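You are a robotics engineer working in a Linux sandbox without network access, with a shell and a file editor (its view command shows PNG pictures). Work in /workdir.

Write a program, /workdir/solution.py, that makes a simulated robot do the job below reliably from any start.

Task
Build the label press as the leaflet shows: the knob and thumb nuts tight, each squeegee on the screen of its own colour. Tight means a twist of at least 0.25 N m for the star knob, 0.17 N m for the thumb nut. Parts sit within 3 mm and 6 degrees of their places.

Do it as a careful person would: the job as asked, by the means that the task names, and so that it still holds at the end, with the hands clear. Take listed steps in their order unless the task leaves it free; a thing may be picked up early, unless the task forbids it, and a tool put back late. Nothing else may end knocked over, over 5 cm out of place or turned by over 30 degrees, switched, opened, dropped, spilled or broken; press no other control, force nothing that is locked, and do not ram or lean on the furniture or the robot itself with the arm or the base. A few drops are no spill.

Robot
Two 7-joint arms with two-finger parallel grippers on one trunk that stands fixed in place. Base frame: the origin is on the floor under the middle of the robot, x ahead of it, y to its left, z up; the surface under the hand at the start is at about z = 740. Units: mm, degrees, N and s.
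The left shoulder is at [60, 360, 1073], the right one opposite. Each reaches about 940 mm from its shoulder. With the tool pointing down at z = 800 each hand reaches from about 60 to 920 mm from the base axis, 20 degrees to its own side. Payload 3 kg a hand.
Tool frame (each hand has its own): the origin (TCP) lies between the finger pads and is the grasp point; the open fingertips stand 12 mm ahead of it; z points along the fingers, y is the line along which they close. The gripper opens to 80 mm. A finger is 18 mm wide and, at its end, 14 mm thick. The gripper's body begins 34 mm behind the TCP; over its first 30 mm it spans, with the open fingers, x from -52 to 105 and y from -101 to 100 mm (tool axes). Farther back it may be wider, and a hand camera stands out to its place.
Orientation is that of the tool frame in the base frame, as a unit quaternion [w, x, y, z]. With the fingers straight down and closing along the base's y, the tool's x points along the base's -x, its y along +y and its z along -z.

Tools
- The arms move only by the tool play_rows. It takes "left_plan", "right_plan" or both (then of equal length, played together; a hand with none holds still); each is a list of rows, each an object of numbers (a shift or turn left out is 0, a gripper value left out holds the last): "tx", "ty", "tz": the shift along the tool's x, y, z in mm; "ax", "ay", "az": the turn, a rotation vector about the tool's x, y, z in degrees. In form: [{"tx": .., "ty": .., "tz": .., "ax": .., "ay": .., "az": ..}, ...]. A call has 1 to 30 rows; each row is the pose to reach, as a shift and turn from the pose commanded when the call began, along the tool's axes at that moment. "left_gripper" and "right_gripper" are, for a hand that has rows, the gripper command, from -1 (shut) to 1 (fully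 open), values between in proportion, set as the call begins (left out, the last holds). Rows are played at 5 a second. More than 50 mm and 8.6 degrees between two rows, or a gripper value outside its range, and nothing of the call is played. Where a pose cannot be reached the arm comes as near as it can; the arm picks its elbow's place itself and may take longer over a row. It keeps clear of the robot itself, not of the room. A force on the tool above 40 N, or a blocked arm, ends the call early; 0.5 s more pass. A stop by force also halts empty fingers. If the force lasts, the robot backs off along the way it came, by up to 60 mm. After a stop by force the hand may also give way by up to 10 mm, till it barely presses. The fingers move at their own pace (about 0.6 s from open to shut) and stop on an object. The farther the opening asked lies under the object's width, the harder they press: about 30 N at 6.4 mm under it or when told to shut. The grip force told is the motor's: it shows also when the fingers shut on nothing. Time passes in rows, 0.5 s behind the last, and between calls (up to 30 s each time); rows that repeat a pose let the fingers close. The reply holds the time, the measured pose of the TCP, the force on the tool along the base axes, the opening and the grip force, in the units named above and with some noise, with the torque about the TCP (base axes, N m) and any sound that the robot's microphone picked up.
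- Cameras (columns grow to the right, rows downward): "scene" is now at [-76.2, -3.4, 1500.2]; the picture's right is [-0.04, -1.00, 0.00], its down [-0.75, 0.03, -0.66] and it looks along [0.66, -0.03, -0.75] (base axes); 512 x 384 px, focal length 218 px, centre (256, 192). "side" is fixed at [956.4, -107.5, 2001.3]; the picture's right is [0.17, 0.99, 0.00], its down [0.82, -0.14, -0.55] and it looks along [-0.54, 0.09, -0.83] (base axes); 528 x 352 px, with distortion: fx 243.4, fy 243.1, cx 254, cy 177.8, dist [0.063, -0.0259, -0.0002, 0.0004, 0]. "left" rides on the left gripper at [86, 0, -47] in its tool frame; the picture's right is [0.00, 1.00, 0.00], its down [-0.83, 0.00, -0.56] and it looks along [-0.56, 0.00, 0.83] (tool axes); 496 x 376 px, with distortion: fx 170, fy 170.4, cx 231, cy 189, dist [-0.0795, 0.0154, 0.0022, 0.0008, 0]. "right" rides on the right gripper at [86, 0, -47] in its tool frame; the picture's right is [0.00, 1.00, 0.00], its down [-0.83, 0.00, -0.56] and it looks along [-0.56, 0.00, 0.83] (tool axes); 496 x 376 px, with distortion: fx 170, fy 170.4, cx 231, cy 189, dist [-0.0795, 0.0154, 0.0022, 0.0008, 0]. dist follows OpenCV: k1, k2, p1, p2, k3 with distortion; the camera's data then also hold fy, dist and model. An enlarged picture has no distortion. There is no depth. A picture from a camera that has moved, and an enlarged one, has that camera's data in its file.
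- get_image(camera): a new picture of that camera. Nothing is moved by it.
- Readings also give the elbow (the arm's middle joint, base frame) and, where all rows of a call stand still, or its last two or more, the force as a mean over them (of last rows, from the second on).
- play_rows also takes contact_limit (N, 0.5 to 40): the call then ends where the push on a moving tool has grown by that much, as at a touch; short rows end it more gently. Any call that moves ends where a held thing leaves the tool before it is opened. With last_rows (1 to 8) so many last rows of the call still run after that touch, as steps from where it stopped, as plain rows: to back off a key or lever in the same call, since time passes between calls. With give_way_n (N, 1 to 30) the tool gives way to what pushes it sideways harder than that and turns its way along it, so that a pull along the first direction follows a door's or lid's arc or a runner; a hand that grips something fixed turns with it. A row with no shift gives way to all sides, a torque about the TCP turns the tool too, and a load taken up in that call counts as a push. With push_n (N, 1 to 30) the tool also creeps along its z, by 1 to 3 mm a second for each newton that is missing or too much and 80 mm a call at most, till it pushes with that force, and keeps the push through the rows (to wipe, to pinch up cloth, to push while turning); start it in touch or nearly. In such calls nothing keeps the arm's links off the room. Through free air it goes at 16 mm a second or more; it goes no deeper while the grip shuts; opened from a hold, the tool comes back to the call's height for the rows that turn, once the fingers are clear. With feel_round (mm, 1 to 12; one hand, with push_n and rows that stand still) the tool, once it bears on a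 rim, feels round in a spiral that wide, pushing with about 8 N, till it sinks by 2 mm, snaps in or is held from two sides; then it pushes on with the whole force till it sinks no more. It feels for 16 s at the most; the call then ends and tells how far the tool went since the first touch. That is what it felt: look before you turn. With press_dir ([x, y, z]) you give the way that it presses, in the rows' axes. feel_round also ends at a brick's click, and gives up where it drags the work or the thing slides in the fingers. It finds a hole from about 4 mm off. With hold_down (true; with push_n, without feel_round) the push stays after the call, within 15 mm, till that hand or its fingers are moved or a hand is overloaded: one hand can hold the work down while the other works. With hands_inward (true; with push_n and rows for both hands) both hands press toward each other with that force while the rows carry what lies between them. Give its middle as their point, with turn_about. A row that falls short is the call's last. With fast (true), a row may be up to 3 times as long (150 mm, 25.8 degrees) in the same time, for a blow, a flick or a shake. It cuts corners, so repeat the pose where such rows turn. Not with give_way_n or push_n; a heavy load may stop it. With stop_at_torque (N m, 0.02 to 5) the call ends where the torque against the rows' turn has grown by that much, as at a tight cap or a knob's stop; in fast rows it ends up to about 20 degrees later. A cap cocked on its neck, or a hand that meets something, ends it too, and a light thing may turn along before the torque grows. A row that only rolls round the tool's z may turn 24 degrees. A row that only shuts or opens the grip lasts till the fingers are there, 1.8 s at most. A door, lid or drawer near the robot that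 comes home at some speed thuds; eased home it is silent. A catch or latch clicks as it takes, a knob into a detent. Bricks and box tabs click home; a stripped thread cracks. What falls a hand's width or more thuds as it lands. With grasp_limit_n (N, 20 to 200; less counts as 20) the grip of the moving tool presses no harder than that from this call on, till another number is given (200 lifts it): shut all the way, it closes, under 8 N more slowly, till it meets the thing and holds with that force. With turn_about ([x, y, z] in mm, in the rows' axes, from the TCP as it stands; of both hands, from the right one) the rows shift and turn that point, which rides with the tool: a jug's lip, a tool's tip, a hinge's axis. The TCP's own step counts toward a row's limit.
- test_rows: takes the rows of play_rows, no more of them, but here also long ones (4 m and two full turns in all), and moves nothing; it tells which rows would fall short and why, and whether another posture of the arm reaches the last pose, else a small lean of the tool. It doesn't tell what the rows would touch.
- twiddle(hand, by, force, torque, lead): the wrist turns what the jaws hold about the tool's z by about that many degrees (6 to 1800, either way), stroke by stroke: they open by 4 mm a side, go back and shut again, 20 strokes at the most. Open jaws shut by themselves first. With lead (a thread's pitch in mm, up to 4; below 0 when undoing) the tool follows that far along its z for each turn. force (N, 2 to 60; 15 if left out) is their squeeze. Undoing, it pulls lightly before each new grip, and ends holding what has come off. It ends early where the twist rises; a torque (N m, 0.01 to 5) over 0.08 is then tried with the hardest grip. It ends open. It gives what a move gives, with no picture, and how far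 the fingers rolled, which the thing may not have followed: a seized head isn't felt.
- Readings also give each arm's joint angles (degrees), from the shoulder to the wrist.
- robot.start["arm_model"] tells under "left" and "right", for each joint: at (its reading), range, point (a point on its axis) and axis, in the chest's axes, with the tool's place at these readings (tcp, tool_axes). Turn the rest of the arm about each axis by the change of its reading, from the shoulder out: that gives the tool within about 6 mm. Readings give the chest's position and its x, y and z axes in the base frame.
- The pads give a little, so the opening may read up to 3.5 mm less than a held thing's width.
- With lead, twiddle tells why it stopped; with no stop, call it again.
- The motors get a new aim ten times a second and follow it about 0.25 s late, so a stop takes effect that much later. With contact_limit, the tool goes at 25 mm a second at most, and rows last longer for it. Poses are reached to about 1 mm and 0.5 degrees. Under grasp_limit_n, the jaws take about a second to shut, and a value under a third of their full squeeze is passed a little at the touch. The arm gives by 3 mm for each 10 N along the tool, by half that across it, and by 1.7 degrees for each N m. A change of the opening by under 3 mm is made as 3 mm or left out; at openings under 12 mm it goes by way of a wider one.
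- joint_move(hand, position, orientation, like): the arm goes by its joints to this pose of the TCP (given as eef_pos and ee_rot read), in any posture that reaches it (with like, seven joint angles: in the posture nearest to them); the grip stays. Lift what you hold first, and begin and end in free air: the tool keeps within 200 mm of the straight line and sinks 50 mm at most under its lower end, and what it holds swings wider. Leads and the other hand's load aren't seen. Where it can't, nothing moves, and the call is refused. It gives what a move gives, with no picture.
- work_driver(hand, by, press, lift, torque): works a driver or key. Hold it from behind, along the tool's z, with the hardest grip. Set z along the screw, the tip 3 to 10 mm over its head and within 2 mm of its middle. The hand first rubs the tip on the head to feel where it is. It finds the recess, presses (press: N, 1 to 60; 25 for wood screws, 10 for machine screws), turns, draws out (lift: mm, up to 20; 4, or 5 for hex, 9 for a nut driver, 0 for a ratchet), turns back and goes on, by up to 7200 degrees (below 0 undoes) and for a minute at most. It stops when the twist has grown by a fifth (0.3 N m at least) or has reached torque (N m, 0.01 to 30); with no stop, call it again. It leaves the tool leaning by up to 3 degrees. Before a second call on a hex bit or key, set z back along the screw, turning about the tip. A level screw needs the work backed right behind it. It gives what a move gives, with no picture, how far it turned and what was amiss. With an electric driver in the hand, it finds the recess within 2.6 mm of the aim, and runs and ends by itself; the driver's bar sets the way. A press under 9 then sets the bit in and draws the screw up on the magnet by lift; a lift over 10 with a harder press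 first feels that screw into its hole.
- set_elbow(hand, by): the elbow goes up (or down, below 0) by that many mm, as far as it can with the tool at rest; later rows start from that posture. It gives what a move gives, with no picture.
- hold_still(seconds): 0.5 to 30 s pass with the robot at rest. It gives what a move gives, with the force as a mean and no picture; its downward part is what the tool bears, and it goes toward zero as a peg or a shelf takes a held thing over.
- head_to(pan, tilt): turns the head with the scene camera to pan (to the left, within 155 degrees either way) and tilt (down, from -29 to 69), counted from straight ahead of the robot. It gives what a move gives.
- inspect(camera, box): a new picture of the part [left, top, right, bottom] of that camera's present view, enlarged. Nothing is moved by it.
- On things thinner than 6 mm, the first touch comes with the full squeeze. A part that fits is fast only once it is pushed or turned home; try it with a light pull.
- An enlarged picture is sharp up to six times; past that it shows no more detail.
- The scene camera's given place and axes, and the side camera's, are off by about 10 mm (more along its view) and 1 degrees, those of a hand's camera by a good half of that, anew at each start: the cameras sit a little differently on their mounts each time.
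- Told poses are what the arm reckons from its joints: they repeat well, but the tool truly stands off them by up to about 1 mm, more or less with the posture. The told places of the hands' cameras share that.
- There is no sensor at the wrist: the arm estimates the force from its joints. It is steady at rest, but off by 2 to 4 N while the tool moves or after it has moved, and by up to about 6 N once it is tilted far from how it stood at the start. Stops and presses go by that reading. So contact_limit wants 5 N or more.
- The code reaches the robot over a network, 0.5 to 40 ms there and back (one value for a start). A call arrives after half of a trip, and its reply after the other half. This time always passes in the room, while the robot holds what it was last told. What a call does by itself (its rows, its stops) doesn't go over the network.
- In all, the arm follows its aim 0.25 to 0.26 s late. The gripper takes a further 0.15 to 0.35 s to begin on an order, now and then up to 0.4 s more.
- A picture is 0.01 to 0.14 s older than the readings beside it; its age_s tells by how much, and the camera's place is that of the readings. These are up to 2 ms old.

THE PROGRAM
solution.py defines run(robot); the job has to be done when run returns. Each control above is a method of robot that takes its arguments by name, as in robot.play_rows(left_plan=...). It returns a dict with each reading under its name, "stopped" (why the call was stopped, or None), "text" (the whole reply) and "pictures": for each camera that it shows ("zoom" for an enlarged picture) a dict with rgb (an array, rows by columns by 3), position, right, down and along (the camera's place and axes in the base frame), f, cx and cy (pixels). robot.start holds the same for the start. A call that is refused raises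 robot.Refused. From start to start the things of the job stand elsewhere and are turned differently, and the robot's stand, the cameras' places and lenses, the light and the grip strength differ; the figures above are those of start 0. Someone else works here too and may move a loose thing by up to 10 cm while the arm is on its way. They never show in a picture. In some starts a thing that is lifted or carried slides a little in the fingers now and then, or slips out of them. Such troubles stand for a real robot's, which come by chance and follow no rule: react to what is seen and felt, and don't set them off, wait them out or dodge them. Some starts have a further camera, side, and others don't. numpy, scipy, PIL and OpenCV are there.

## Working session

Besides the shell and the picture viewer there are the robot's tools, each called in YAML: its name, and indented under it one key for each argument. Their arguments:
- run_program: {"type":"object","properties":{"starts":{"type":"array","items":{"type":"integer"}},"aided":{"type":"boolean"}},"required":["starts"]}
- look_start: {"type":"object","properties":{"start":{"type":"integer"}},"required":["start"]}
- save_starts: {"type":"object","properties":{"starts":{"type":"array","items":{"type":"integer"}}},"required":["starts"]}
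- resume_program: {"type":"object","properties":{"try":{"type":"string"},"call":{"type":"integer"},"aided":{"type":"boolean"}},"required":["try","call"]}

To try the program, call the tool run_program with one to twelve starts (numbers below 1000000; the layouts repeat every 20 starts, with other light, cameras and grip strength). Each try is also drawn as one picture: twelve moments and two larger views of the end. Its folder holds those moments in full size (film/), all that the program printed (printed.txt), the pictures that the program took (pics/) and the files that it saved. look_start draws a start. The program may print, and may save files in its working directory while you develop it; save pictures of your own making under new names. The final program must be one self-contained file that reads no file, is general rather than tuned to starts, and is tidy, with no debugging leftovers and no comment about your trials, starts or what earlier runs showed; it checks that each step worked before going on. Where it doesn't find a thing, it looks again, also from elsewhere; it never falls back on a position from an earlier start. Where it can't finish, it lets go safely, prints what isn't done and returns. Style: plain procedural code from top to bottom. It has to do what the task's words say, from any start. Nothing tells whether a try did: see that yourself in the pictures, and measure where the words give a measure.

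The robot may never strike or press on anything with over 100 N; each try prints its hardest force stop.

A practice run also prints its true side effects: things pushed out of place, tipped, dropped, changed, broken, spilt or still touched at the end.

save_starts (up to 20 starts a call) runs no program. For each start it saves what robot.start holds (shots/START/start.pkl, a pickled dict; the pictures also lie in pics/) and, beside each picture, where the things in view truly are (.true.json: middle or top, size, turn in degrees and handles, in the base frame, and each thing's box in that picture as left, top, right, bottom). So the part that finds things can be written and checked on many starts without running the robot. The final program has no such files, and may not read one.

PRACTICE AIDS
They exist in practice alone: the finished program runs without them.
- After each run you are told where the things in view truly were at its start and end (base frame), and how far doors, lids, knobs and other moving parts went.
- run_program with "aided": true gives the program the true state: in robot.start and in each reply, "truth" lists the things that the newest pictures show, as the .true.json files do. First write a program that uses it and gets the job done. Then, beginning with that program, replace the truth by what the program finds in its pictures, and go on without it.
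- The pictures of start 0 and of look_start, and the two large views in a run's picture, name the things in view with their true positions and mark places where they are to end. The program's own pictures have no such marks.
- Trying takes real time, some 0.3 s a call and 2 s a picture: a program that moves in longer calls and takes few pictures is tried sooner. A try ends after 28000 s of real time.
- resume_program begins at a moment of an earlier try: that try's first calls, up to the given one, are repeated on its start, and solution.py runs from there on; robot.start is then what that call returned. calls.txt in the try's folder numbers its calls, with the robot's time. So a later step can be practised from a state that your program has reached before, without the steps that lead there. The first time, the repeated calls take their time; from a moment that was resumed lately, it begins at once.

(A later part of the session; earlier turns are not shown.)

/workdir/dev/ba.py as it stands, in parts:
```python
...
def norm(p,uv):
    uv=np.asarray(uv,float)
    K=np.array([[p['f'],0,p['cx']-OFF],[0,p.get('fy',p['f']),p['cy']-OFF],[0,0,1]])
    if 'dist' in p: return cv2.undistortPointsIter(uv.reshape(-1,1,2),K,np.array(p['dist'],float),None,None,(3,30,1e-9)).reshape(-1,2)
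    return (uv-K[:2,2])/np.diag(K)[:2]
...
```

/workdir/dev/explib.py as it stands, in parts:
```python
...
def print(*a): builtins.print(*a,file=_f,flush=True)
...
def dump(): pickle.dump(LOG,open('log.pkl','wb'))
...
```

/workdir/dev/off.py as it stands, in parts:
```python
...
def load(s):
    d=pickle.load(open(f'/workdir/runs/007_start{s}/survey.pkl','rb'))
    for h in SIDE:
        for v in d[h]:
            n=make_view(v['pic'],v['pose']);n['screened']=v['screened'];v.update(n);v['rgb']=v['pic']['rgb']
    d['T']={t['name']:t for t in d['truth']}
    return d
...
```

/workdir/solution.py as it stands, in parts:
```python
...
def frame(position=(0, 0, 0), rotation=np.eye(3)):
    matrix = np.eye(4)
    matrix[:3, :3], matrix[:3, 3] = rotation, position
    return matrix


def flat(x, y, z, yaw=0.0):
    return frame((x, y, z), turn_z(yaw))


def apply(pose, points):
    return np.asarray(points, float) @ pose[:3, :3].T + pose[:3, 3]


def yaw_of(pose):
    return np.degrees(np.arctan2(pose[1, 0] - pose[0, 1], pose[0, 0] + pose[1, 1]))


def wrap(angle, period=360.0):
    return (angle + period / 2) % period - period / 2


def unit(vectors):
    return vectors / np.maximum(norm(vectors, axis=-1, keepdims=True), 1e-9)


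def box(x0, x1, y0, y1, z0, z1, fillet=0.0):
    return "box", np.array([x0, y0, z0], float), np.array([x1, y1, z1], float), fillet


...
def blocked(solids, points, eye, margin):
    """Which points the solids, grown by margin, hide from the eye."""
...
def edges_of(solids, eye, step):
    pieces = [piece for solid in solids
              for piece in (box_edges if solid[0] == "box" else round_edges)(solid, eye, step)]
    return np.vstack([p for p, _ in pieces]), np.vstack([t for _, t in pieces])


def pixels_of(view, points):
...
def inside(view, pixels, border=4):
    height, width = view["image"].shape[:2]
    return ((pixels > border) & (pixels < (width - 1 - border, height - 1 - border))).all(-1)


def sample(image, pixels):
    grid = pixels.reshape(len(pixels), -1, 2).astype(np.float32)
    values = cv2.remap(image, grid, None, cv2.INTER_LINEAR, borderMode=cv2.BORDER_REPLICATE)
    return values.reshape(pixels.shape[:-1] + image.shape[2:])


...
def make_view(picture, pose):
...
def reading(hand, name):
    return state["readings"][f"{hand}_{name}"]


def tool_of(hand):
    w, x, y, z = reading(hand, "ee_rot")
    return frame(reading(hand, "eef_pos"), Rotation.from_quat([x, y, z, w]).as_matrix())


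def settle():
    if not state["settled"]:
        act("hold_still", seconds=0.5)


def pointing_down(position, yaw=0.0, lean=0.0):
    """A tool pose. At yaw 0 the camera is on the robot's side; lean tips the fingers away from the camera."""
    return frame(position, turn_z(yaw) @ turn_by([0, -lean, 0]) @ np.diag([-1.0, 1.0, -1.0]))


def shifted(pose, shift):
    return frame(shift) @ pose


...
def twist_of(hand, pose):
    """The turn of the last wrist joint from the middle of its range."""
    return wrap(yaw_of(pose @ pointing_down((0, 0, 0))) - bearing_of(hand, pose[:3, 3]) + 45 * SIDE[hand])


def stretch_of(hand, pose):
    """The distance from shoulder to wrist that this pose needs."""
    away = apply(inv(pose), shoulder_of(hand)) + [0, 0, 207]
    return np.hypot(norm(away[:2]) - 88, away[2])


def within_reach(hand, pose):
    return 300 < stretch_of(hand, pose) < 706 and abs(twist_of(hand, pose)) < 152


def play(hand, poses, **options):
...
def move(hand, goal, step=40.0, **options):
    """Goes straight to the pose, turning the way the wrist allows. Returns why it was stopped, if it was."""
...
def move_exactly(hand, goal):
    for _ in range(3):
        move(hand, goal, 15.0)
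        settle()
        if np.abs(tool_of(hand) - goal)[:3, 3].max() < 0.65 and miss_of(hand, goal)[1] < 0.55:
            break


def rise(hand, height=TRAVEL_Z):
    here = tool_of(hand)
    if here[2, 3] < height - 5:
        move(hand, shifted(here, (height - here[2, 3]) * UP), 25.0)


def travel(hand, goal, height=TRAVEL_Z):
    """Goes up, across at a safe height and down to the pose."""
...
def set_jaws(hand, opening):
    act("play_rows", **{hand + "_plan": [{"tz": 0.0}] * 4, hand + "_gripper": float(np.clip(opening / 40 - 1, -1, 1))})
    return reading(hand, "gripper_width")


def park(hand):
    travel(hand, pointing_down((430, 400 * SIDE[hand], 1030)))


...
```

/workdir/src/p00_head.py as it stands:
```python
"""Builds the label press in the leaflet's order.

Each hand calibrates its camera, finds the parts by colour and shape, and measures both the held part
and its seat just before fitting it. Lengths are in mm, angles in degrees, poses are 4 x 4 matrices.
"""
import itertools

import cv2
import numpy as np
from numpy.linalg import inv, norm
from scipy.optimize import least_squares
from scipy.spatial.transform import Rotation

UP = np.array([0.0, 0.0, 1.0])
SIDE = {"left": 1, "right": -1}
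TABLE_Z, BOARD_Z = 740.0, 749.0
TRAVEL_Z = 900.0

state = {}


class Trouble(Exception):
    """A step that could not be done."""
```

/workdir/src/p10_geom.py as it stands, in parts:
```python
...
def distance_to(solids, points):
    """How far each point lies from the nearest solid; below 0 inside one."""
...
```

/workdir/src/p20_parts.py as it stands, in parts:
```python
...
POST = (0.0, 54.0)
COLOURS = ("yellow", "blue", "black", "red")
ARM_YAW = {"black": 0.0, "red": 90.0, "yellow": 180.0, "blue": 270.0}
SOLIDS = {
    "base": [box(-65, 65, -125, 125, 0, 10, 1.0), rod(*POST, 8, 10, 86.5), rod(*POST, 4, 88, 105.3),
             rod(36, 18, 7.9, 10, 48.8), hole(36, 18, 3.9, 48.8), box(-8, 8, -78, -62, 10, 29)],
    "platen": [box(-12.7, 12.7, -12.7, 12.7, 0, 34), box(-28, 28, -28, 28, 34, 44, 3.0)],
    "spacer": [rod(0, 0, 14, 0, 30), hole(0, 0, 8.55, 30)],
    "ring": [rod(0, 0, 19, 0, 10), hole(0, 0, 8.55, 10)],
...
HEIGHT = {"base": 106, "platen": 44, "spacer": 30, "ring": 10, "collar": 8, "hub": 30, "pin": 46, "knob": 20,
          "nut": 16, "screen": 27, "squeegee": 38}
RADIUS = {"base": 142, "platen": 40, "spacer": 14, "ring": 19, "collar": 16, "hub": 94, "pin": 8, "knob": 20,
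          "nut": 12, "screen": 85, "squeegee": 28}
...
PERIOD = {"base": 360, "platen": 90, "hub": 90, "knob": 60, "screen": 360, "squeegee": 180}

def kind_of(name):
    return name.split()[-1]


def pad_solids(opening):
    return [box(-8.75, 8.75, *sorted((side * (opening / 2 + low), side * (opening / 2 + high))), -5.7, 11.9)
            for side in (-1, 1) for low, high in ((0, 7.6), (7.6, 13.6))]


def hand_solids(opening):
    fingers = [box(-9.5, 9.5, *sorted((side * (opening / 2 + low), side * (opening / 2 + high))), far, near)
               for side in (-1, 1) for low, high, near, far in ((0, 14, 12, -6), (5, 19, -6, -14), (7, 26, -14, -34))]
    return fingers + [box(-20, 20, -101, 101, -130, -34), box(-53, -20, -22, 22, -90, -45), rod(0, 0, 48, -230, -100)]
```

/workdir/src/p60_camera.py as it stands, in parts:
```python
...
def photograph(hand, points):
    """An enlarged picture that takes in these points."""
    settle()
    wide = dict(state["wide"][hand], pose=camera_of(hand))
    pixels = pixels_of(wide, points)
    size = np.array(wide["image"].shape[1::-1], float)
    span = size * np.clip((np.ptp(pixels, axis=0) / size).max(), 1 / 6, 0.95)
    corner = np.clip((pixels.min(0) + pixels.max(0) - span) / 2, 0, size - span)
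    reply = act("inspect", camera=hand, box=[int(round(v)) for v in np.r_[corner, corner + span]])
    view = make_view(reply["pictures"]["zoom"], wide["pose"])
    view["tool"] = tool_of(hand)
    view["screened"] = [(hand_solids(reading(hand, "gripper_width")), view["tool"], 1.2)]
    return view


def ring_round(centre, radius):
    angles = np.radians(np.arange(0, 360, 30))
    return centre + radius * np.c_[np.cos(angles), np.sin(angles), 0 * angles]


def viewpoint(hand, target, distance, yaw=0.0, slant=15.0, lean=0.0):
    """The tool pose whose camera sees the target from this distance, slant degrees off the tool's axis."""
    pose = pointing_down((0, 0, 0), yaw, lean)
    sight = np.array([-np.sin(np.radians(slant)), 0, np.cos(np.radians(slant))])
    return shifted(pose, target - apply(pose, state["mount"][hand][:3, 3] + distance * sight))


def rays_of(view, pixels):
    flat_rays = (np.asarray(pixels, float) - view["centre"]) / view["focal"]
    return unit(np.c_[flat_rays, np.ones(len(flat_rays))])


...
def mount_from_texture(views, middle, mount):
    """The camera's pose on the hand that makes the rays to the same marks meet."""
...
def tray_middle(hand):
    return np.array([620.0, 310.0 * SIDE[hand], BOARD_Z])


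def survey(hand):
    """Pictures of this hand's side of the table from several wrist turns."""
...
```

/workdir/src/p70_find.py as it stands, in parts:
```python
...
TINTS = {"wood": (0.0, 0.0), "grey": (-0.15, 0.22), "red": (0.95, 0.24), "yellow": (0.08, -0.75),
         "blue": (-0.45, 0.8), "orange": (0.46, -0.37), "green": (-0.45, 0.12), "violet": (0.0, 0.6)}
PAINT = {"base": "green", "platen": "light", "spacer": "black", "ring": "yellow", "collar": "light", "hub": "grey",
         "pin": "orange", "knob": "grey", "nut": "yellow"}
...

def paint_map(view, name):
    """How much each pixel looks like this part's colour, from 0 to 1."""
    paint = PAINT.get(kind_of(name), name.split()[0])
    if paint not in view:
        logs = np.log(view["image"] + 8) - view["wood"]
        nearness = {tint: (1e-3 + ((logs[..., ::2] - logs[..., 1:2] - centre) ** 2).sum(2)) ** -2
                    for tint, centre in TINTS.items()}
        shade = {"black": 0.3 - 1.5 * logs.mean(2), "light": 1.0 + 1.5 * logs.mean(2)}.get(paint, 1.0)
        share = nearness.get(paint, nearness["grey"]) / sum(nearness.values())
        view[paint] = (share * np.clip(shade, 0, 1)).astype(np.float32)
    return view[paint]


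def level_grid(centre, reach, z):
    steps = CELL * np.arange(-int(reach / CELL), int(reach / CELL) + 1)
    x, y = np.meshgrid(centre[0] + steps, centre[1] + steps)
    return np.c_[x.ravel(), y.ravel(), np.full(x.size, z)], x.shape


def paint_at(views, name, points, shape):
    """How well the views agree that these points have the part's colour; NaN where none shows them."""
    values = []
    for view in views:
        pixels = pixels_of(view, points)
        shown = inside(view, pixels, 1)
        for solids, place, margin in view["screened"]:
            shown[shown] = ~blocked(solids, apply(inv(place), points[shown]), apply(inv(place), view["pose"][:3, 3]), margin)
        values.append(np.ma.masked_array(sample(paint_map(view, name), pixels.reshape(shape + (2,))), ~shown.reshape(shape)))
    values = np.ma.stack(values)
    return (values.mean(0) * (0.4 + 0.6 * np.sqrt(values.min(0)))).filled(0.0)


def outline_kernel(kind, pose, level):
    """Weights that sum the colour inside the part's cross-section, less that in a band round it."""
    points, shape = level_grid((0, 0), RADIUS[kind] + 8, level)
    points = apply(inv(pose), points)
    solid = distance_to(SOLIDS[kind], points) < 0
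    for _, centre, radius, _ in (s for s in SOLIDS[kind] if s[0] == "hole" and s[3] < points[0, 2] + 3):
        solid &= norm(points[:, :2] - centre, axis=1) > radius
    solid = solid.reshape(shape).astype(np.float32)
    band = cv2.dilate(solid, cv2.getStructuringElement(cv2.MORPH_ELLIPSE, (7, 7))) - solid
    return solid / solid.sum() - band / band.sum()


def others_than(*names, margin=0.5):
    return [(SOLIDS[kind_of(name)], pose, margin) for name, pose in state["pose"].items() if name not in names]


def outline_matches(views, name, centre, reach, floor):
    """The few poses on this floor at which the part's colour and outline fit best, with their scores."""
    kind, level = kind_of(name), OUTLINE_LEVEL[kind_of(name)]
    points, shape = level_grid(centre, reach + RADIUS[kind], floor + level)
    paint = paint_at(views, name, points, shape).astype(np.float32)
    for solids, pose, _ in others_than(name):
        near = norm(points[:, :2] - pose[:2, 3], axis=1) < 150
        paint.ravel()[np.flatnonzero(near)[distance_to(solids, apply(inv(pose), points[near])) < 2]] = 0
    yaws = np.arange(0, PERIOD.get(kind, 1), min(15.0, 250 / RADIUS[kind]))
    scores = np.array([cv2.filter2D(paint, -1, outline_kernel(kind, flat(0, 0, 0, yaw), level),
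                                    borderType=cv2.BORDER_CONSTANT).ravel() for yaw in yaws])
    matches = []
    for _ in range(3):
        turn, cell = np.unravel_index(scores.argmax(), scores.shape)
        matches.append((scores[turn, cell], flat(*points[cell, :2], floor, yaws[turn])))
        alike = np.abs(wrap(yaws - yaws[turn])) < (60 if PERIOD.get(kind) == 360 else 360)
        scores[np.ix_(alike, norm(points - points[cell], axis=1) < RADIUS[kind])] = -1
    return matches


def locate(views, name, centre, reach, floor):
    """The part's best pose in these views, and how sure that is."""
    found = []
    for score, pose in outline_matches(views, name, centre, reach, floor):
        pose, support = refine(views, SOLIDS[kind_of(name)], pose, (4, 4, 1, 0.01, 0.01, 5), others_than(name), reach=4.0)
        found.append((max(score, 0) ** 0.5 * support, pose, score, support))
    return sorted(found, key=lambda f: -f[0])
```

View /workdir/dev/m.png

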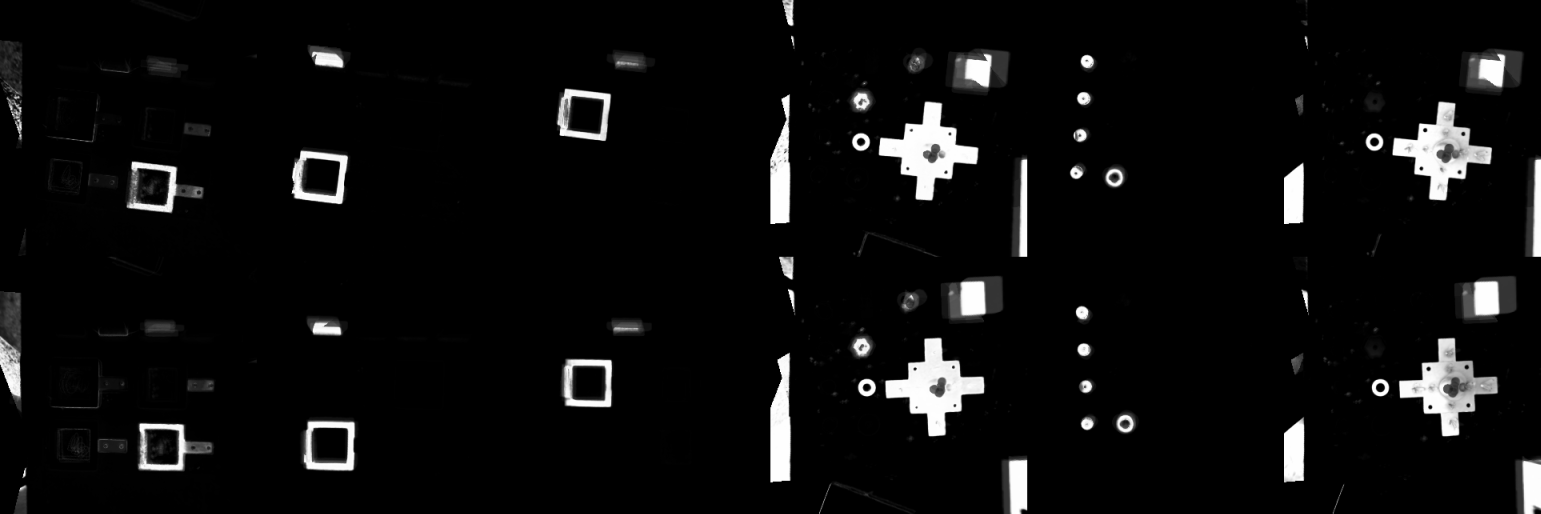

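```bash
cd /workdir && python3 - <<'E'
import re
p='src/p20_parts.py';s=open(p).read()
a=s.index('def pad_solids');b=s.index('def hand_solids')
s=s[:a]+s[b:]
s=s.replace('''

def kind_of(name):''','''
# For each part, in the leaflet's order: the hand that fits it, the part that carries it and its pose on that part.
PLAN = {"platen": ("right", "base", flat(0, -70, 10)), "spacer": ("right", "base", flat(*POST, 10)),
        "ring": ("right", "base", flat(*POST, 40)), "hub": ("right", "base", flat(*POST, 50)),
        "pin": ("right", "hub", flat(36, -36, -18)), "collar": ("right", "hub", flat(0, 0, 30)),
        "knob": ("right", "base", flat(*POST, 88))}
PLAN.update({f"{c} screen": ("left", "hub", flat(0, 0, 0, ARM_YAW[c]) @ flat(0, -96, 8)) for c in COLOURS})
PLAN.update({f"{c} nut": ("right", "hub", flat(0, 0, 0, ARM_YAW[c]) @ flat(0, -64, 18)) for c in COLOURS})
PLAN.update({f"{c} squeegee": ("left", f"{c} screen", flat(0, -66, 15)) for c in COLOURS})

# How the pads can hold each part: the grip point, the part's width there and the turns of the hand.
ANY_TURN = range(0, 360, 30)
GRIPS = {"base": [((0, -70, 26), 16, (0, 90, 180, 270))], "platen": [((0, 0, 43), 56, (0, 90, 180, 270))],
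         "spacer": [((0, 0, 30), 28, ANY_TURN)], "ring": [((0, 0, 13.5), 38, ANY_TURN)],
         "hub": [((0, 0, 27), 34, (45, 135, 225, 315))], "pin": [((0, 0, 43), 16, ANY_TURN)],
         "collar": [((0, 0, 13.5), 32, ANY_TURN)], "knob": [((0, 0, 17), 37, range(0, 360, 60))],
         "nut": [((0, 0, 18), 23.6, ANY_TURN)], "screen": [((0, 30, 14), 23.6, (90, 270))],
         "squeegee": [((0, 0, 33), 14, (0, 180)), ((0, 0, 35), 54, (90, 270))]}
# How far above its seat a part meets its pin or hole, and how far above it the hand has to let go.
ENTRY = {"platen": 20, "spacer": 96, "ring": 66, "hub": 56, "pin": 26, "collar": 26, "knob": 18, "screen": 20,
         "nut": 10, "squeegee": 12}
SLIDE = {"spacer": 35, "ring": 22}
TORQUE = {"knob": 0.34, "nut": 0.24}
PITCH = {"knob": 1.25, "nut": 1.0}


def kind_of(name):''')
s=s.replace('COLOURS = ("yellow", "blue", "black", "red")','COLOURS = ("red", "yellow", "black", "blue")')
open(p,'w').write(s)

p='src/p70_find.py';s=open(p).read()
a=s.index('def paint_map');b=s.index('def level_grid')
s=s[:a]+'''def hand_mask(view):
    """Which pixels show the hand or what it holds."""
    height, width = view["image"].shape[:2]
    pixels = np.mgrid[2:width:4, 2:height:4].T
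    eye = view["pose"][:3, 3]
    points = apply(view["pose"], 400 * rays_of(view, pixels.reshape(-1, 2)))
    hidden = sum(blocked(solids, apply(inv(place), points), apply(inv(place), eye), margin + 1)
                 for solids, place, margin in view["screened"])
    return cv2.resize(hidden.reshape(pixels.shape[:2]).astype(np.float32), (width, height)) > 0


def paint_map(view, name):
    """How much each pixel looks like this part's colour, from 0 to 1; NaN on the hand."""
    paint = PAINT.get(kind_of(name), name.split()[0])
    if paint not in view:
        logs = np.log(view["image"] + 8) - state["wood"][view["hand"]]
        nearness = {tint: 1 / np.square(1e-3 + np.square(logs[..., ::2] - logs[..., 1:2] - centre).sum(2))
                    for tint, centre in TINTS.items()}
        shade = {"black": 0.3 - 1.5 * logs.mean(2), "light": 1.0 + 1.5 * logs.mean(2)}.get(paint, 1.0)
        share = nearness.get(paint, nearness["grey"]) / sum(nearness.values())
        view[paint] = np.where(hand_mask(view), np.nan, share * np.clip(shade, 0, 1)).astype(np.float32)
    return view[paint]


'''+s[b:]
a=s.index('def paint_at');b=s.index('def outline_kernel')
s=s[:a]+'''def paint_at(views, name, points, shape):
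    """How well the views agree that these points have the part's colour."""
    values = []
    for view in views:
        pixels = pixels_of(view, points).reshape(shape + (2,))
        values.append(np.where(inside(view, pixels, 1), sample(paint_map(view, name), pixels), np.nan))
    values = np.ma.masked_invalid(values)
    return (values.mean(0) * (0.4 + 0.6 * np.sqrt(values.min(0)))).filled(0.0)


'''+s[b:]
s=s.replace('''    for _ in range(3):
        turn, cell''','''    for _ in range(5):
        turn, cell''').replace('''    return matches
''','''    return [(score, pose) for score, pose in matches if score > max(0.3, 0.75 * matches[0][0])]
''')
a=s.index('def locate')
s=s[:a]+'''def locate(views, name, centre, reach):
    """Searches the views for the part, up to reach from this centre. Notes its pose and tells if it was found."""
    kind, best = kind_of(name), 0.35
    floor = TABLE_Z if kind == "base" else BOARD_Z + {"pin": 2, "squeegee": 1}.get(kind, 0)
    for score, pose in outline_matches(views, name, centre, reach, floor):
        pose, support = refine(views, SOLIDS[kind], pose, (4, 4, 0.3, 0.01, 0.01, 5), others_than(name), reach=4.0)
        if score ** 0.5 * support > best:
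            best, state["pose"][name] = score ** 0.5 * support, pose
    return best > 0.35


def search(hand, name, centre):
    """Looks for the part round this place, then farther off, each time from two sides."""
    for offset in ((0, 0), (-130, 0), (0, 150), (0, -150), (110, 0)):
        spot, views = np.r_[centre[:2] + offset, BOARD_Z], []
        for yaw in (0, -70 * SIDE[hand]):
            pose = viewpoint(hand, spot, 290, yaw)
            if within_reach(hand, pose):
                travel(hand, pose)
                views.append(photograph(hand, ring_round(spot, 180)))
        if views and locate(views, name, spot, 170):
            return
    raise Trouble(f"the {name} was not found")
'''
open(p,'w').write(s)

p='src/p60_camera.py';s=open(p).read()
s=s.replace('''    view["tool"] = tool_of(hand)
    view["screened"] = [(hand_solids(reading(hand, "gripper_width")), view["tool"], 1.2)]
''','''    view.update(hand=hand, tool=tool_of(hand))
    view["screened"] = [(hand_solids(reading(hand, "gripper_width")), view["tool"], 1.2)]
    if state["held"]:
        view["screened"].append((SOLIDS[kind_of(state["held"])], view["tool"] @ state["in hand"], 2.0))
''')
s=s.replace('''np.array([620.0, 310.0 * SIDE[hand], BOARD_Z])''','''np.array([605.0, 310.0 * SIDE[hand], BOARD_Z])''')
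s+='''

def calibrate(hand):
    """Finds how the camera sits on the hand and how it renders wood. Returns the survey's views."""
    picture = state["robot"].start["pictures"][hand]
    axes = state["start tool"][hand][:3, :3].T @ np.array([picture["right"], picture["down"], picture["along"]]).T
    state["mount"][hand] = frame((86, 0, -47), Rotation.from_matrix(axes).as_matrix())
    state["wide"][hand] = make_view(picture, None)
    views = []
    for _ in range(2):
        views += survey(hand)
        state["mount"][hand], marks = mount_from_texture(views, tray_middle(hand), state["mount"][hand])
        if marks > 200:
            break
    else:
        raise Trouble(f"the {hand} camera could not be calibrated")
    for view in views:
        view["pose"] = view["tool"] @ state["mount"][hand]
    state["wood"][hand] = np.median([np.median(np.log(view["image"] + 8), (0, 1)) for view in views], 0)
    return views
'''
open(p,'w').write(s)
E
cat > src/p75_plan.py <<'E'


# ---------------------------------------------------------------- choosing grips

@functools.lru_cache
def hand_points(opening):
    """Points all over the front of the hand, with its camera."""
    pieces = []
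    for _, low, high, _ in [s for s in hand_solids(opening) if s[0] == "box"] + [box(55, 110, -18, 18, -75, -44)]:
        low = np.maximum(low, (-200, -200, -75))
        axes = [np.linspace(a, b, int((b - a) / step) + 2) for a, b, step in zip(low, high, (4, 4, 10))]
        pieces.append(np.stack(np.meshgrid(*axes), -1).reshape(-1, 3))
    return np.vstack(pieces)


def awkwardness(hand, tool, opening, things):
    """Grows as the hand comes near these things or the end of its reach; endless if the pose can't be used."""
    if not within_reach(hand, tool):
        return np.inf
    points = apply(tool, hand_points(opening))
    gaps = [state["back"] + 0.15 * (points[:, 2] - TABLE_Z) - points[:, 0]]
    for name, pose in things.items():
        kind, local = kind_of(name), apply(inv(pose), points)
        near = (norm(local[:, :2], axis=1) < RADIUS[kind] + 15) & (local[:, 2] < HEIGHT[kind] + 15)
        if near.any():
            gaps.append(distance_to(SOLIDS[kind], local[near]))
    gaps = np.array([gap.min() for gap in gaps])
    if gaps.min() < 0.3:
        return np.inf
    return np.exp(-gaps / 4).sum() + (twist_of(hand, tool) / 330) ** 2 + np.exp((stretch_of(hand, tool) - 720) / 25)


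def like_turns(kind):
    """The turns about z that leave the part as it was."""
    return [flat(0, 0, 0, yaw) for yaw in range(0, 360, PERIOD.get(kind, 30))]


def seat_of(name):
    return state["pose"][PLAN[name][1]] @ PLAN[name][2]


def jaws_for(width):
    return min(80.0, width + 10.0)


def best_turn(hand, name, grip, width):
    """Of the like ways to seat the part, the one that suits the hand best: its awkwardness and turn."""
    options = []
    for turn in like_turns(kind_of(name)):
        seat = seat_of(name) @ turn @ flat(0, 0, SLIDE.get(name, 0))
        options.append((awkwardness(hand, seat @ grip, jaws_for(width), {**state["pose"], name: seat}), turn))
    return min(options, key=lambda option: option[0])


def choose_grip(hand, name):
    """The tool's pose on the part, and the width there, that suit both taking it and fitting it."""
    options = []
    for point, width, yaws in GRIPS[kind_of(name)]:
        fitting = {}
        for yaw in yaws:
            grip, like = pointing_down(point, yaw), yaw % PERIOD.get(kind_of(name), 1)
            if like not in fitting:
                fitting[like] = best_turn(hand, name, grip, width)[0] if name in PLAN else 0.0
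            taking = awkwardness(hand, state["pose"][name] @ grip, jaws_for(width), state["pose"])
            options.append((taking + fitting[like], grip, width))
    cost, grip, width = min(options, key=lambda option: option[0])
    if cost == np.inf:
        raise Trouble(f"there is no room to grip the {name}")
    return grip, width
E
cat > src/p80_handle.py <<'E'


# ---------------------------------------------------------------- measuring, taking and fitting

def outline_of(name, pose, border=6.0):
    """Points round the posed part that a picture of it should take in."""
    points = edges_of(SOLIDS[kind_of(name)], np.array([1.0, 1.0, 1e4]), 12.0)[0]
    points = np.vstack([points, points * (1, 1, 0)])
    return apply(pose, points + border * unit(points - points.mean(0)))


def look_down(hand, target, tool, points):
    """A picture from above the target, with the hand turned as it will be at this tool pose."""
    yaw = yaw_of(tool @ pointing_down((0, 0, 0)))
    for slant in (6, 15, 25, 35, 45):
        pose = viewpoint(hand, target, (TRAVEL_Z + 47 - target[2]) / np.cos(np.radians(slant)), yaw, slant)
        pose[2, 3] = TRAVEL_Z
        if within_reach(hand, pose) and pose[0, 3] < state["back"] - 40:
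            break
    travel(hand, pose)
    return photograph(hand, points)


def set_pose(name, pose):
    """Notes a new pose; the base and the hub take the rest of the press with them."""
    change = pose @ inv(state["pose"][name])
    together = state["fitted"] if name in ("base", "hub") and name in state["fitted"] else [name]
    for part in together:
        state["pose"][part] = change @ state["pose"][part]


def measure(views, name, reach=3.0):
    """Measures the part where it is thought to be, and tells if it is there."""
    others = others_than(name, state["held"])
    spread = (reach, reach, 0.3 if len(views) == 1 else 1.0, 0.05, 0.05, reach)
    pose, support = refine(views, SOLIDS[kind_of(name)], state["pose"][name], spread, others, reach=reach)
    if support > 0.45:
        set_pose(name, pose)
    return support > 0.45


def held_pose(view, name, guess, spread, reach=2.0):
    """The part's pose in the hand as this view shows it, and the share of its edges met."""
    bare = dict(view, screened=view["screened"][:1])
    pose, support = refine([bare], SOLIDS[kind_of(name)], view["tool"] @ guess, spread, others_than(name),
                           view["tool"], reach)
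    return inv(view["tool"]) @ pose, support


def lower(hand, depth, limit=8.0, step=1.5):
    """Goes straight down, slowly, until that far or until it touches."""
    start = tool_of(hand)
    count = int(np.clip(depth / step, 2, 27))
    poses = [shifted(start, -depth * min(1, k / count) * UP) for k in range(1, count + 3)]
    return play(hand, poses, contact_limit=limit)["stopped"]


def grip_part(hand, name):
    """Closes the jaws on the part, after checking from two sides where it is."""
    for _ in range(5):
        grip, width = choose_grip(hand, name)
        set_jaws(hand, jaws_for(width))
        pose = state["pose"][name]
        above = look_down(hand, apply(pose, grip[:3, 3] * (1, 1, 0.5)), pose @ grip, outline_of(name, pose, 12))
        if measure([above], name):
            hover = (HEIGHT[kind_of(name)] - grip[2, 3] + 22 if name != "base" else 30) * UP
            travel(hand, shifted(state["pose"][name] @ grip, hover))
            close = photograph(hand, outline_of(name, state["pose"][name]))
            if measure([close], name, 2.0) and measure([above, close], name, 1.5):
                move_exactly(hand, shifted(state["pose"][name] @ grip, hover))
                if not lower(hand, tool_of(hand)[2, 3] - (state["pose"][name] @ grip)[2, 3], step=3.0):
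                    settle()
                    guess = inv(tool_of(hand)) @ state["pose"][name]
                    if abs(set_jaws(hand, 0) - width + 1) < 4:
                        return guess, width
                    set_jaws(hand, jaws_for(width))
        rise(hand)
        search(hand, name, state["pose"][name][:3, 3])
    raise Trouble(f"the {name} could not be gripped")


LOOSE_IN_HAND = (4, 1, 4, 0.3, 6, 2)


def take(hand, name):
    guess, width = grip_part(hand, name)
    view = photograph(hand, outline_of(name, tool_of(hand) @ guess))
    state["in hand"] = held_pose(view, name, guess, (0.3, 2, 0.3, 0.1, 0.1, 3))[0]
    state["as seen"] = held_pose(view, name, state["in hand"], LOOSE_IN_HAND)[0]
    state.update(held=name, width=width)
    del state["pose"][name]
    move(hand, shifted(tool_of(hand), 30 * UP), 8.0)
    rise(hand)


def let_go(hand):
    set_jaws(hand, jaws_for(state["width"]))
    state["held"] = None
    move(hand, shifted(tool_of(hand), 25 * UP), 6.0)


def line_up(hand, name):
    """Brings the held part just over its seat. Returns the tool's pose with the part seated."""
    kind, carrier = kind_of(name), PLAN[name][1]
    turn = best_turn(hand, name, inv(state["in hand"]), state["width"])[1]

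    def seated():
        return seat_of(name) @ turn @ inv(state["in hand"])

    entry = apply(seat_of(name), (0, 46 * (kind == "screen"), 0.7 * ENTRY[kind]))
    above = look_down(hand, entry, seated(), ring_round(entry, 70))
    if not measure([above], carrier):
        raise Trouble(f"the {carrier} is not where it was")
    hover = (ENTRY[kind] + 8) * UP
    travel(hand, shifted(seated(), hover))
    close = photograph(hand, np.vstack([outline_of(name, tool_of(hand) @ state["in hand"]), ring_round(entry, 25)]))
    measure([above, close], carrier, 1.5)
    seen, support = held_pose(close, name, state["as seen"], LOOSE_IN_HAND)
    slide = seen @ inv(state["as seen"])
    note("slide", name, slide, support)
    move_exactly(hand, shifted(seated(), hover))
    return seated()


def insert(hand, name):
    goal = line_up(hand, name)
    floor = goal[2, 3] + SLIDE.get(name, -1.5)
    stopped = lower(hand, tool_of(hand)[2, 3] - floor)
    settle()
    note("insert", name, stopped, (tool_of(hand) - goal)[:3, 3], reading(hand, "wrist_force"))


def tighten(hand, name):
    kind = kind_of(name)
    for _ in range(6):
        reply = act("twiddle", hand=hand, by=1440, force=15, torque=TORQUE[kind], lead=PITCH[kind])
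        note("twiddle", reply["text"])
        if reply["stopped"]:
            break


def fit(name):
    hand = PLAN[name][0]
    take(hand, name)
    insert(hand, name)
    if kind_of(name) in TORQUE:
        tighten(hand, name)
    let_go(hand)
    state["pose"][name] = seat_of(name)
    state["fitted"].append(name)
    view = photograph(hand, outline_of(name, state["pose"][name], 10))
    pose, support = refine([view], SOLIDS[kind_of(name)], state["pose"][name], (0.7, 0.7, 3, 2, 2, 3), others_than(name), reach=3.0)
    note("check", name, inv(seat_of(name)) @ pose, support)
    rise(hand)
E
cat > src/p90_run.py <<'E'


# ---------------------------------------------------------------- the job

def find_parts(hand):
    views = calibrate(hand)
    names = [name for name in PLAN if PLAN[name][0] == hand]
    for name in sorted(names, key=lambda name: -RADIUS[kind_of(name)]):
        if not locate(views, name, tray_middle(hand), 220):
            search(hand, name, tray_middle(hand))


def draw_base_near():
    """Slides the base by its peg to where both hands reach all round the press."""
    search("right", "base", np.array([620.0, 0.0]))
    goal = flat(585, -15, TABLE_Z, -90) @ flat(0, -POST[1], 0)
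    for _ in range(2):
        miss = inv(goal) @ state["pose"]["base"]
        if norm(apply(miss, (*POST, 0))[:2] - POST) < 12 and abs(yaw_of(miss)) < 6:
            break
        guess, state["width"] = grip_part("right", "base")
        target = goal @ inv(guess)
        target[2, 3] = tool_of("right")[2, 3]
        note("drag", move("right", target, 5.0), reading("right", "wrist_force"), reading("right", "gripper_width"))
        let_go("right")
        search("right", "base", goal[:3, 3])


def prepare():
    park("left")
    find_parts("right")
    park("right")
    find_parts("left")
    park("left")
    draw_base_near()


def build():
    for name, (hand, _, _) in PLAN.items():
        if name not in state["fitted"]:
            other = "left" if hand == "right" else "right"
            if tool_of(other)[2, 3] < 1000:
                park(other)
            fit(name)


def run(robot):
    state.update(robot=robot, readings=robot.start, settled=True, mount={}, wide={}, wood={}, pose={},
                 fitted=["base"], held=None, back=820.0)
    state["start tool"] = {hand: tool_of(hand) for hand in SIDE}
    try:
        prepare()
        build()
    except Trouble as trouble:
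        print("Not done:", trouble)
E
sed -i 's/^import itertools/import functools\nimport itertools/' src/p00_head.py
cat > dev/wrap.py <<'E'


# ======================= development wrapper =======================
import pickle as _pk, time as _tm, traceback as _tb, os as _os
np.set_printoptions(suppress=True, linewidth=200, precision=2)
_log = open("log.txt", "w", buffering=1)
_D = {"calls": 0, "pics": 0, "truth": {}}
def _fmt(a):
    if isinstance(a, np.ndarray) and a.shape == (4, 4):
        return "<" + " ".join(f"{v:.2f}" for v in a[:3, 3]) + " | " + " ".join(f"{v:.2f}" for v in Rotation.from_matrix(a[:3, :3]).as_rotvec(degrees=True)) + ">"
    if isinstance(a, (float, np.floating)): return f"{a:.2f}"
    if isinstance(a, (list, tuple)) and len(a) and isinstance(a[0], float): return str(np.round(a, 2))
    return str(a)
def note(*a):
    print(f"[{_D['calls']}|{state['readings'].get('clock', 0):.0f}]", *map(_fmt, a), file=_log)
_act = act
def act(name, **k):
    try:
        r = _act(name, **k)
    except Exception as e:
        note("REFUSED", name, e); raise
    _D["calls"] += 1
    if r.get("stopped"): note("  stopped", name, r["stopped"])
    if "heard" in r["text"].lower() or "sound" in r["text"].lower():
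        note("  SOUND", [l for l in r["text"].splitlines() if "heard" in l.lower() or "sound" in l.lower()])
    for t in r.get("truth") or []: _D["truth"][t["name"]] = t
    if "zoom" in r.get("pictures", {}): _D["rgb"] = r["pictures"]["zoom"]["rgb"]
    return r
_photograph = photograph
_os.makedirs("v", exist_ok=True)
def photograph(hand, points):
    v = _photograph(hand, points)
    _D["pics"] += 1; v["id"] = _D["pics"]; v["rgb"] = _D["rgb"]
    _pk.dump(dict({k: x for k, x in v.items() if k != "image"}, state={k: x for k, x in state.items() if k not in ("robot", "readings", "wide")}), open(f"v/{v['id']}.pkl", "wb"))
    return v
_refine = refine
_fits = open("fits.pkl", "wb")
def refine(views, solids, pose, spread, others=(), axes=None, reach=2.0):
    p, s = _refine(views, solids, pose, spread, others, axes, reach)
    kind = next((k for k, x in SOLIDS.items() if x is solids), "?")
    ax = pose if axes is None else axes
    note("   fit", kind, [v["id"] for v in views], f"sup {s:.2f}", "d", inv(ax) @ p @ inv(pose) @ ax, "at", p[:3, 3], round(yaw_of(p), 1))
    _pk.dump(dict(kind=kind, ids=[v["id"] for v in views], start=pose, pose=p, support=s, spread=spread, axes=axes, reach=reach, solids=solids, others=others, screened=[v["screened"] for v in views], poses=[v["pose"] for v in views]), _fits); _fits.flush()
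    return p, s
def _save(tag):
    note("== state", tag)
    _pk.dump({k: x for k, x in state.items() if k not in ("robot", "readings")}, open(f"state_{_D['calls']}.pkl", "wb"))
_fit = fit
def fit(name):
    _save(name)
    if name == STOP_AT: raise Trouble("dev stop")
    return _fit(name)
_prepare = prepare
def prepare():
    if RESUME:
        state.update(_pk.load(open(RESUME, "rb"))); _D["calls"] = int(RESUME.split("_")[-1][:-4]); state["settled"] = False
    else:
        _prepare()
_run = run
def run(robot):
    t = _tm.process_time()
    try:
        _run(robot)
    except Exception:
        note(_tb.format_exc()); print(_tb.format_exc()[-600:])
    note("end; cpu", _tm.process_time() - t, "pics", _D["pics"])
E
cat > dev/mk.sh <<'E'
#!/bin/bash
# usage: mk.sh [stop_at] [resume_state] [extra file]
cd /workdir
cat src/p*.py dev/wrap.py > solution.py
echo "STOP_AT = '$1'" >> solution.py
echo "RESUME = '$2'" >> solution.py
[ -n "$3" ] && cat $3 >> solution.py
python3 -m py_compile solution.py && echo built
E
chmod +x dev/mk.sh; dev/mk.sh "red screen"
```

```text
built
```

run_program:
  starts: [0]

```text
start 0: the program ran to its end; ended at 364 s after 282 calls; force stops 0; side effects: none; picture: runs/008_start0/film.png
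truly, at the start (base frame, mm): press base middle [660.0, -7.0, 793.0], turned -72.0 degrees; label platen middle [737.0, -408.0, 771.0], turned -85.0 degrees; spacer tube middle [648.0, -425.0, 764.0], turned -85.0 degrees; brass ring middle [544.0, -213.0, 754.0], turned -85.0 degrees; white collar middle [550.0, -283.0, 753.0], turned -85.0 degrees; cross hub middle [677.0, -267.0, 764.0], turned -85.0 degrees; lock pin middle [568.0, -432.0, 774.0], turned -85.0 degrees; black label screen middle [693.0, 423.0, 762.0], turned -84.0 degrees; black label squeegee middle [674.0, 206.0, 769.0], turned 6.0 degrees; red label screen middle [706.0, 306.0, 762.0], turned -84.0 degrees; red label squeegee middle [753.0, 215.0, 769.0], turned 6.0 degrees; yellow label screen middle [528.0, 405.0, 762.0], turned -84.0 degrees; yellow label squeegee middle [515.0, 188.0, 769.0], turned 6.0 degrees; blue label screen middle [541.0, 288.0, 762.0], turned -84.0 degrees; blue label squeegee middle [594.0, 197.0, 769.0], turned 6.0 degrees; star knob middle [552.0, -358.0, 759.0], turned -85.0 degrees
truly, at the end (base frame, mm): press base middle [534.0, -18.0, 793.0], turned -85.0 degrees; label platen middle [467.0, -24.0, 789.0], turned 5.0 degrees; spacer tube middle [584.0, -12.0, 768.0], turned -58.0 degrees; brass ring middle [584.0, -13.0, 788.0], turned -66.0 degrees; white collar middle [550.0, -283.0, 753.0], turned -85.0 degrees; cross hub middle [584.0, -13.0, 814.0], turned -82.0 degrees; lock pin middle [568.0, -432.0, 774.0], turned -85.0 degrees; black label screen middle [693.0, 423.0, 762.0], turned -84.0 degrees; black label squeegee middle [674.0, 206.0, 769.0], turned 6.0 degrees; red label screen middle [706.0, 306.0, 762.0], turned -84.0 degrees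; red label squeegee middle [753.0, 215.0, 769.0], turned 6.0 degrees; yellow label screen middle [528.0, 405.0, 762.0], turned -84.0 degrees; yellow label squeegee middle [515.0, 188.0, 769.0], turned 6.0 degrees; blue label screen middle [541.0, 288.0, 762.0], turned -84.0 degrees; blue label squeegee middle [594.0, 197.0, 769.0], turned 6.0 degrees; star knob middle [552.0, -358.0, 759.0], turned -85.0 degrees
Not done: the pin could not be gripped
```

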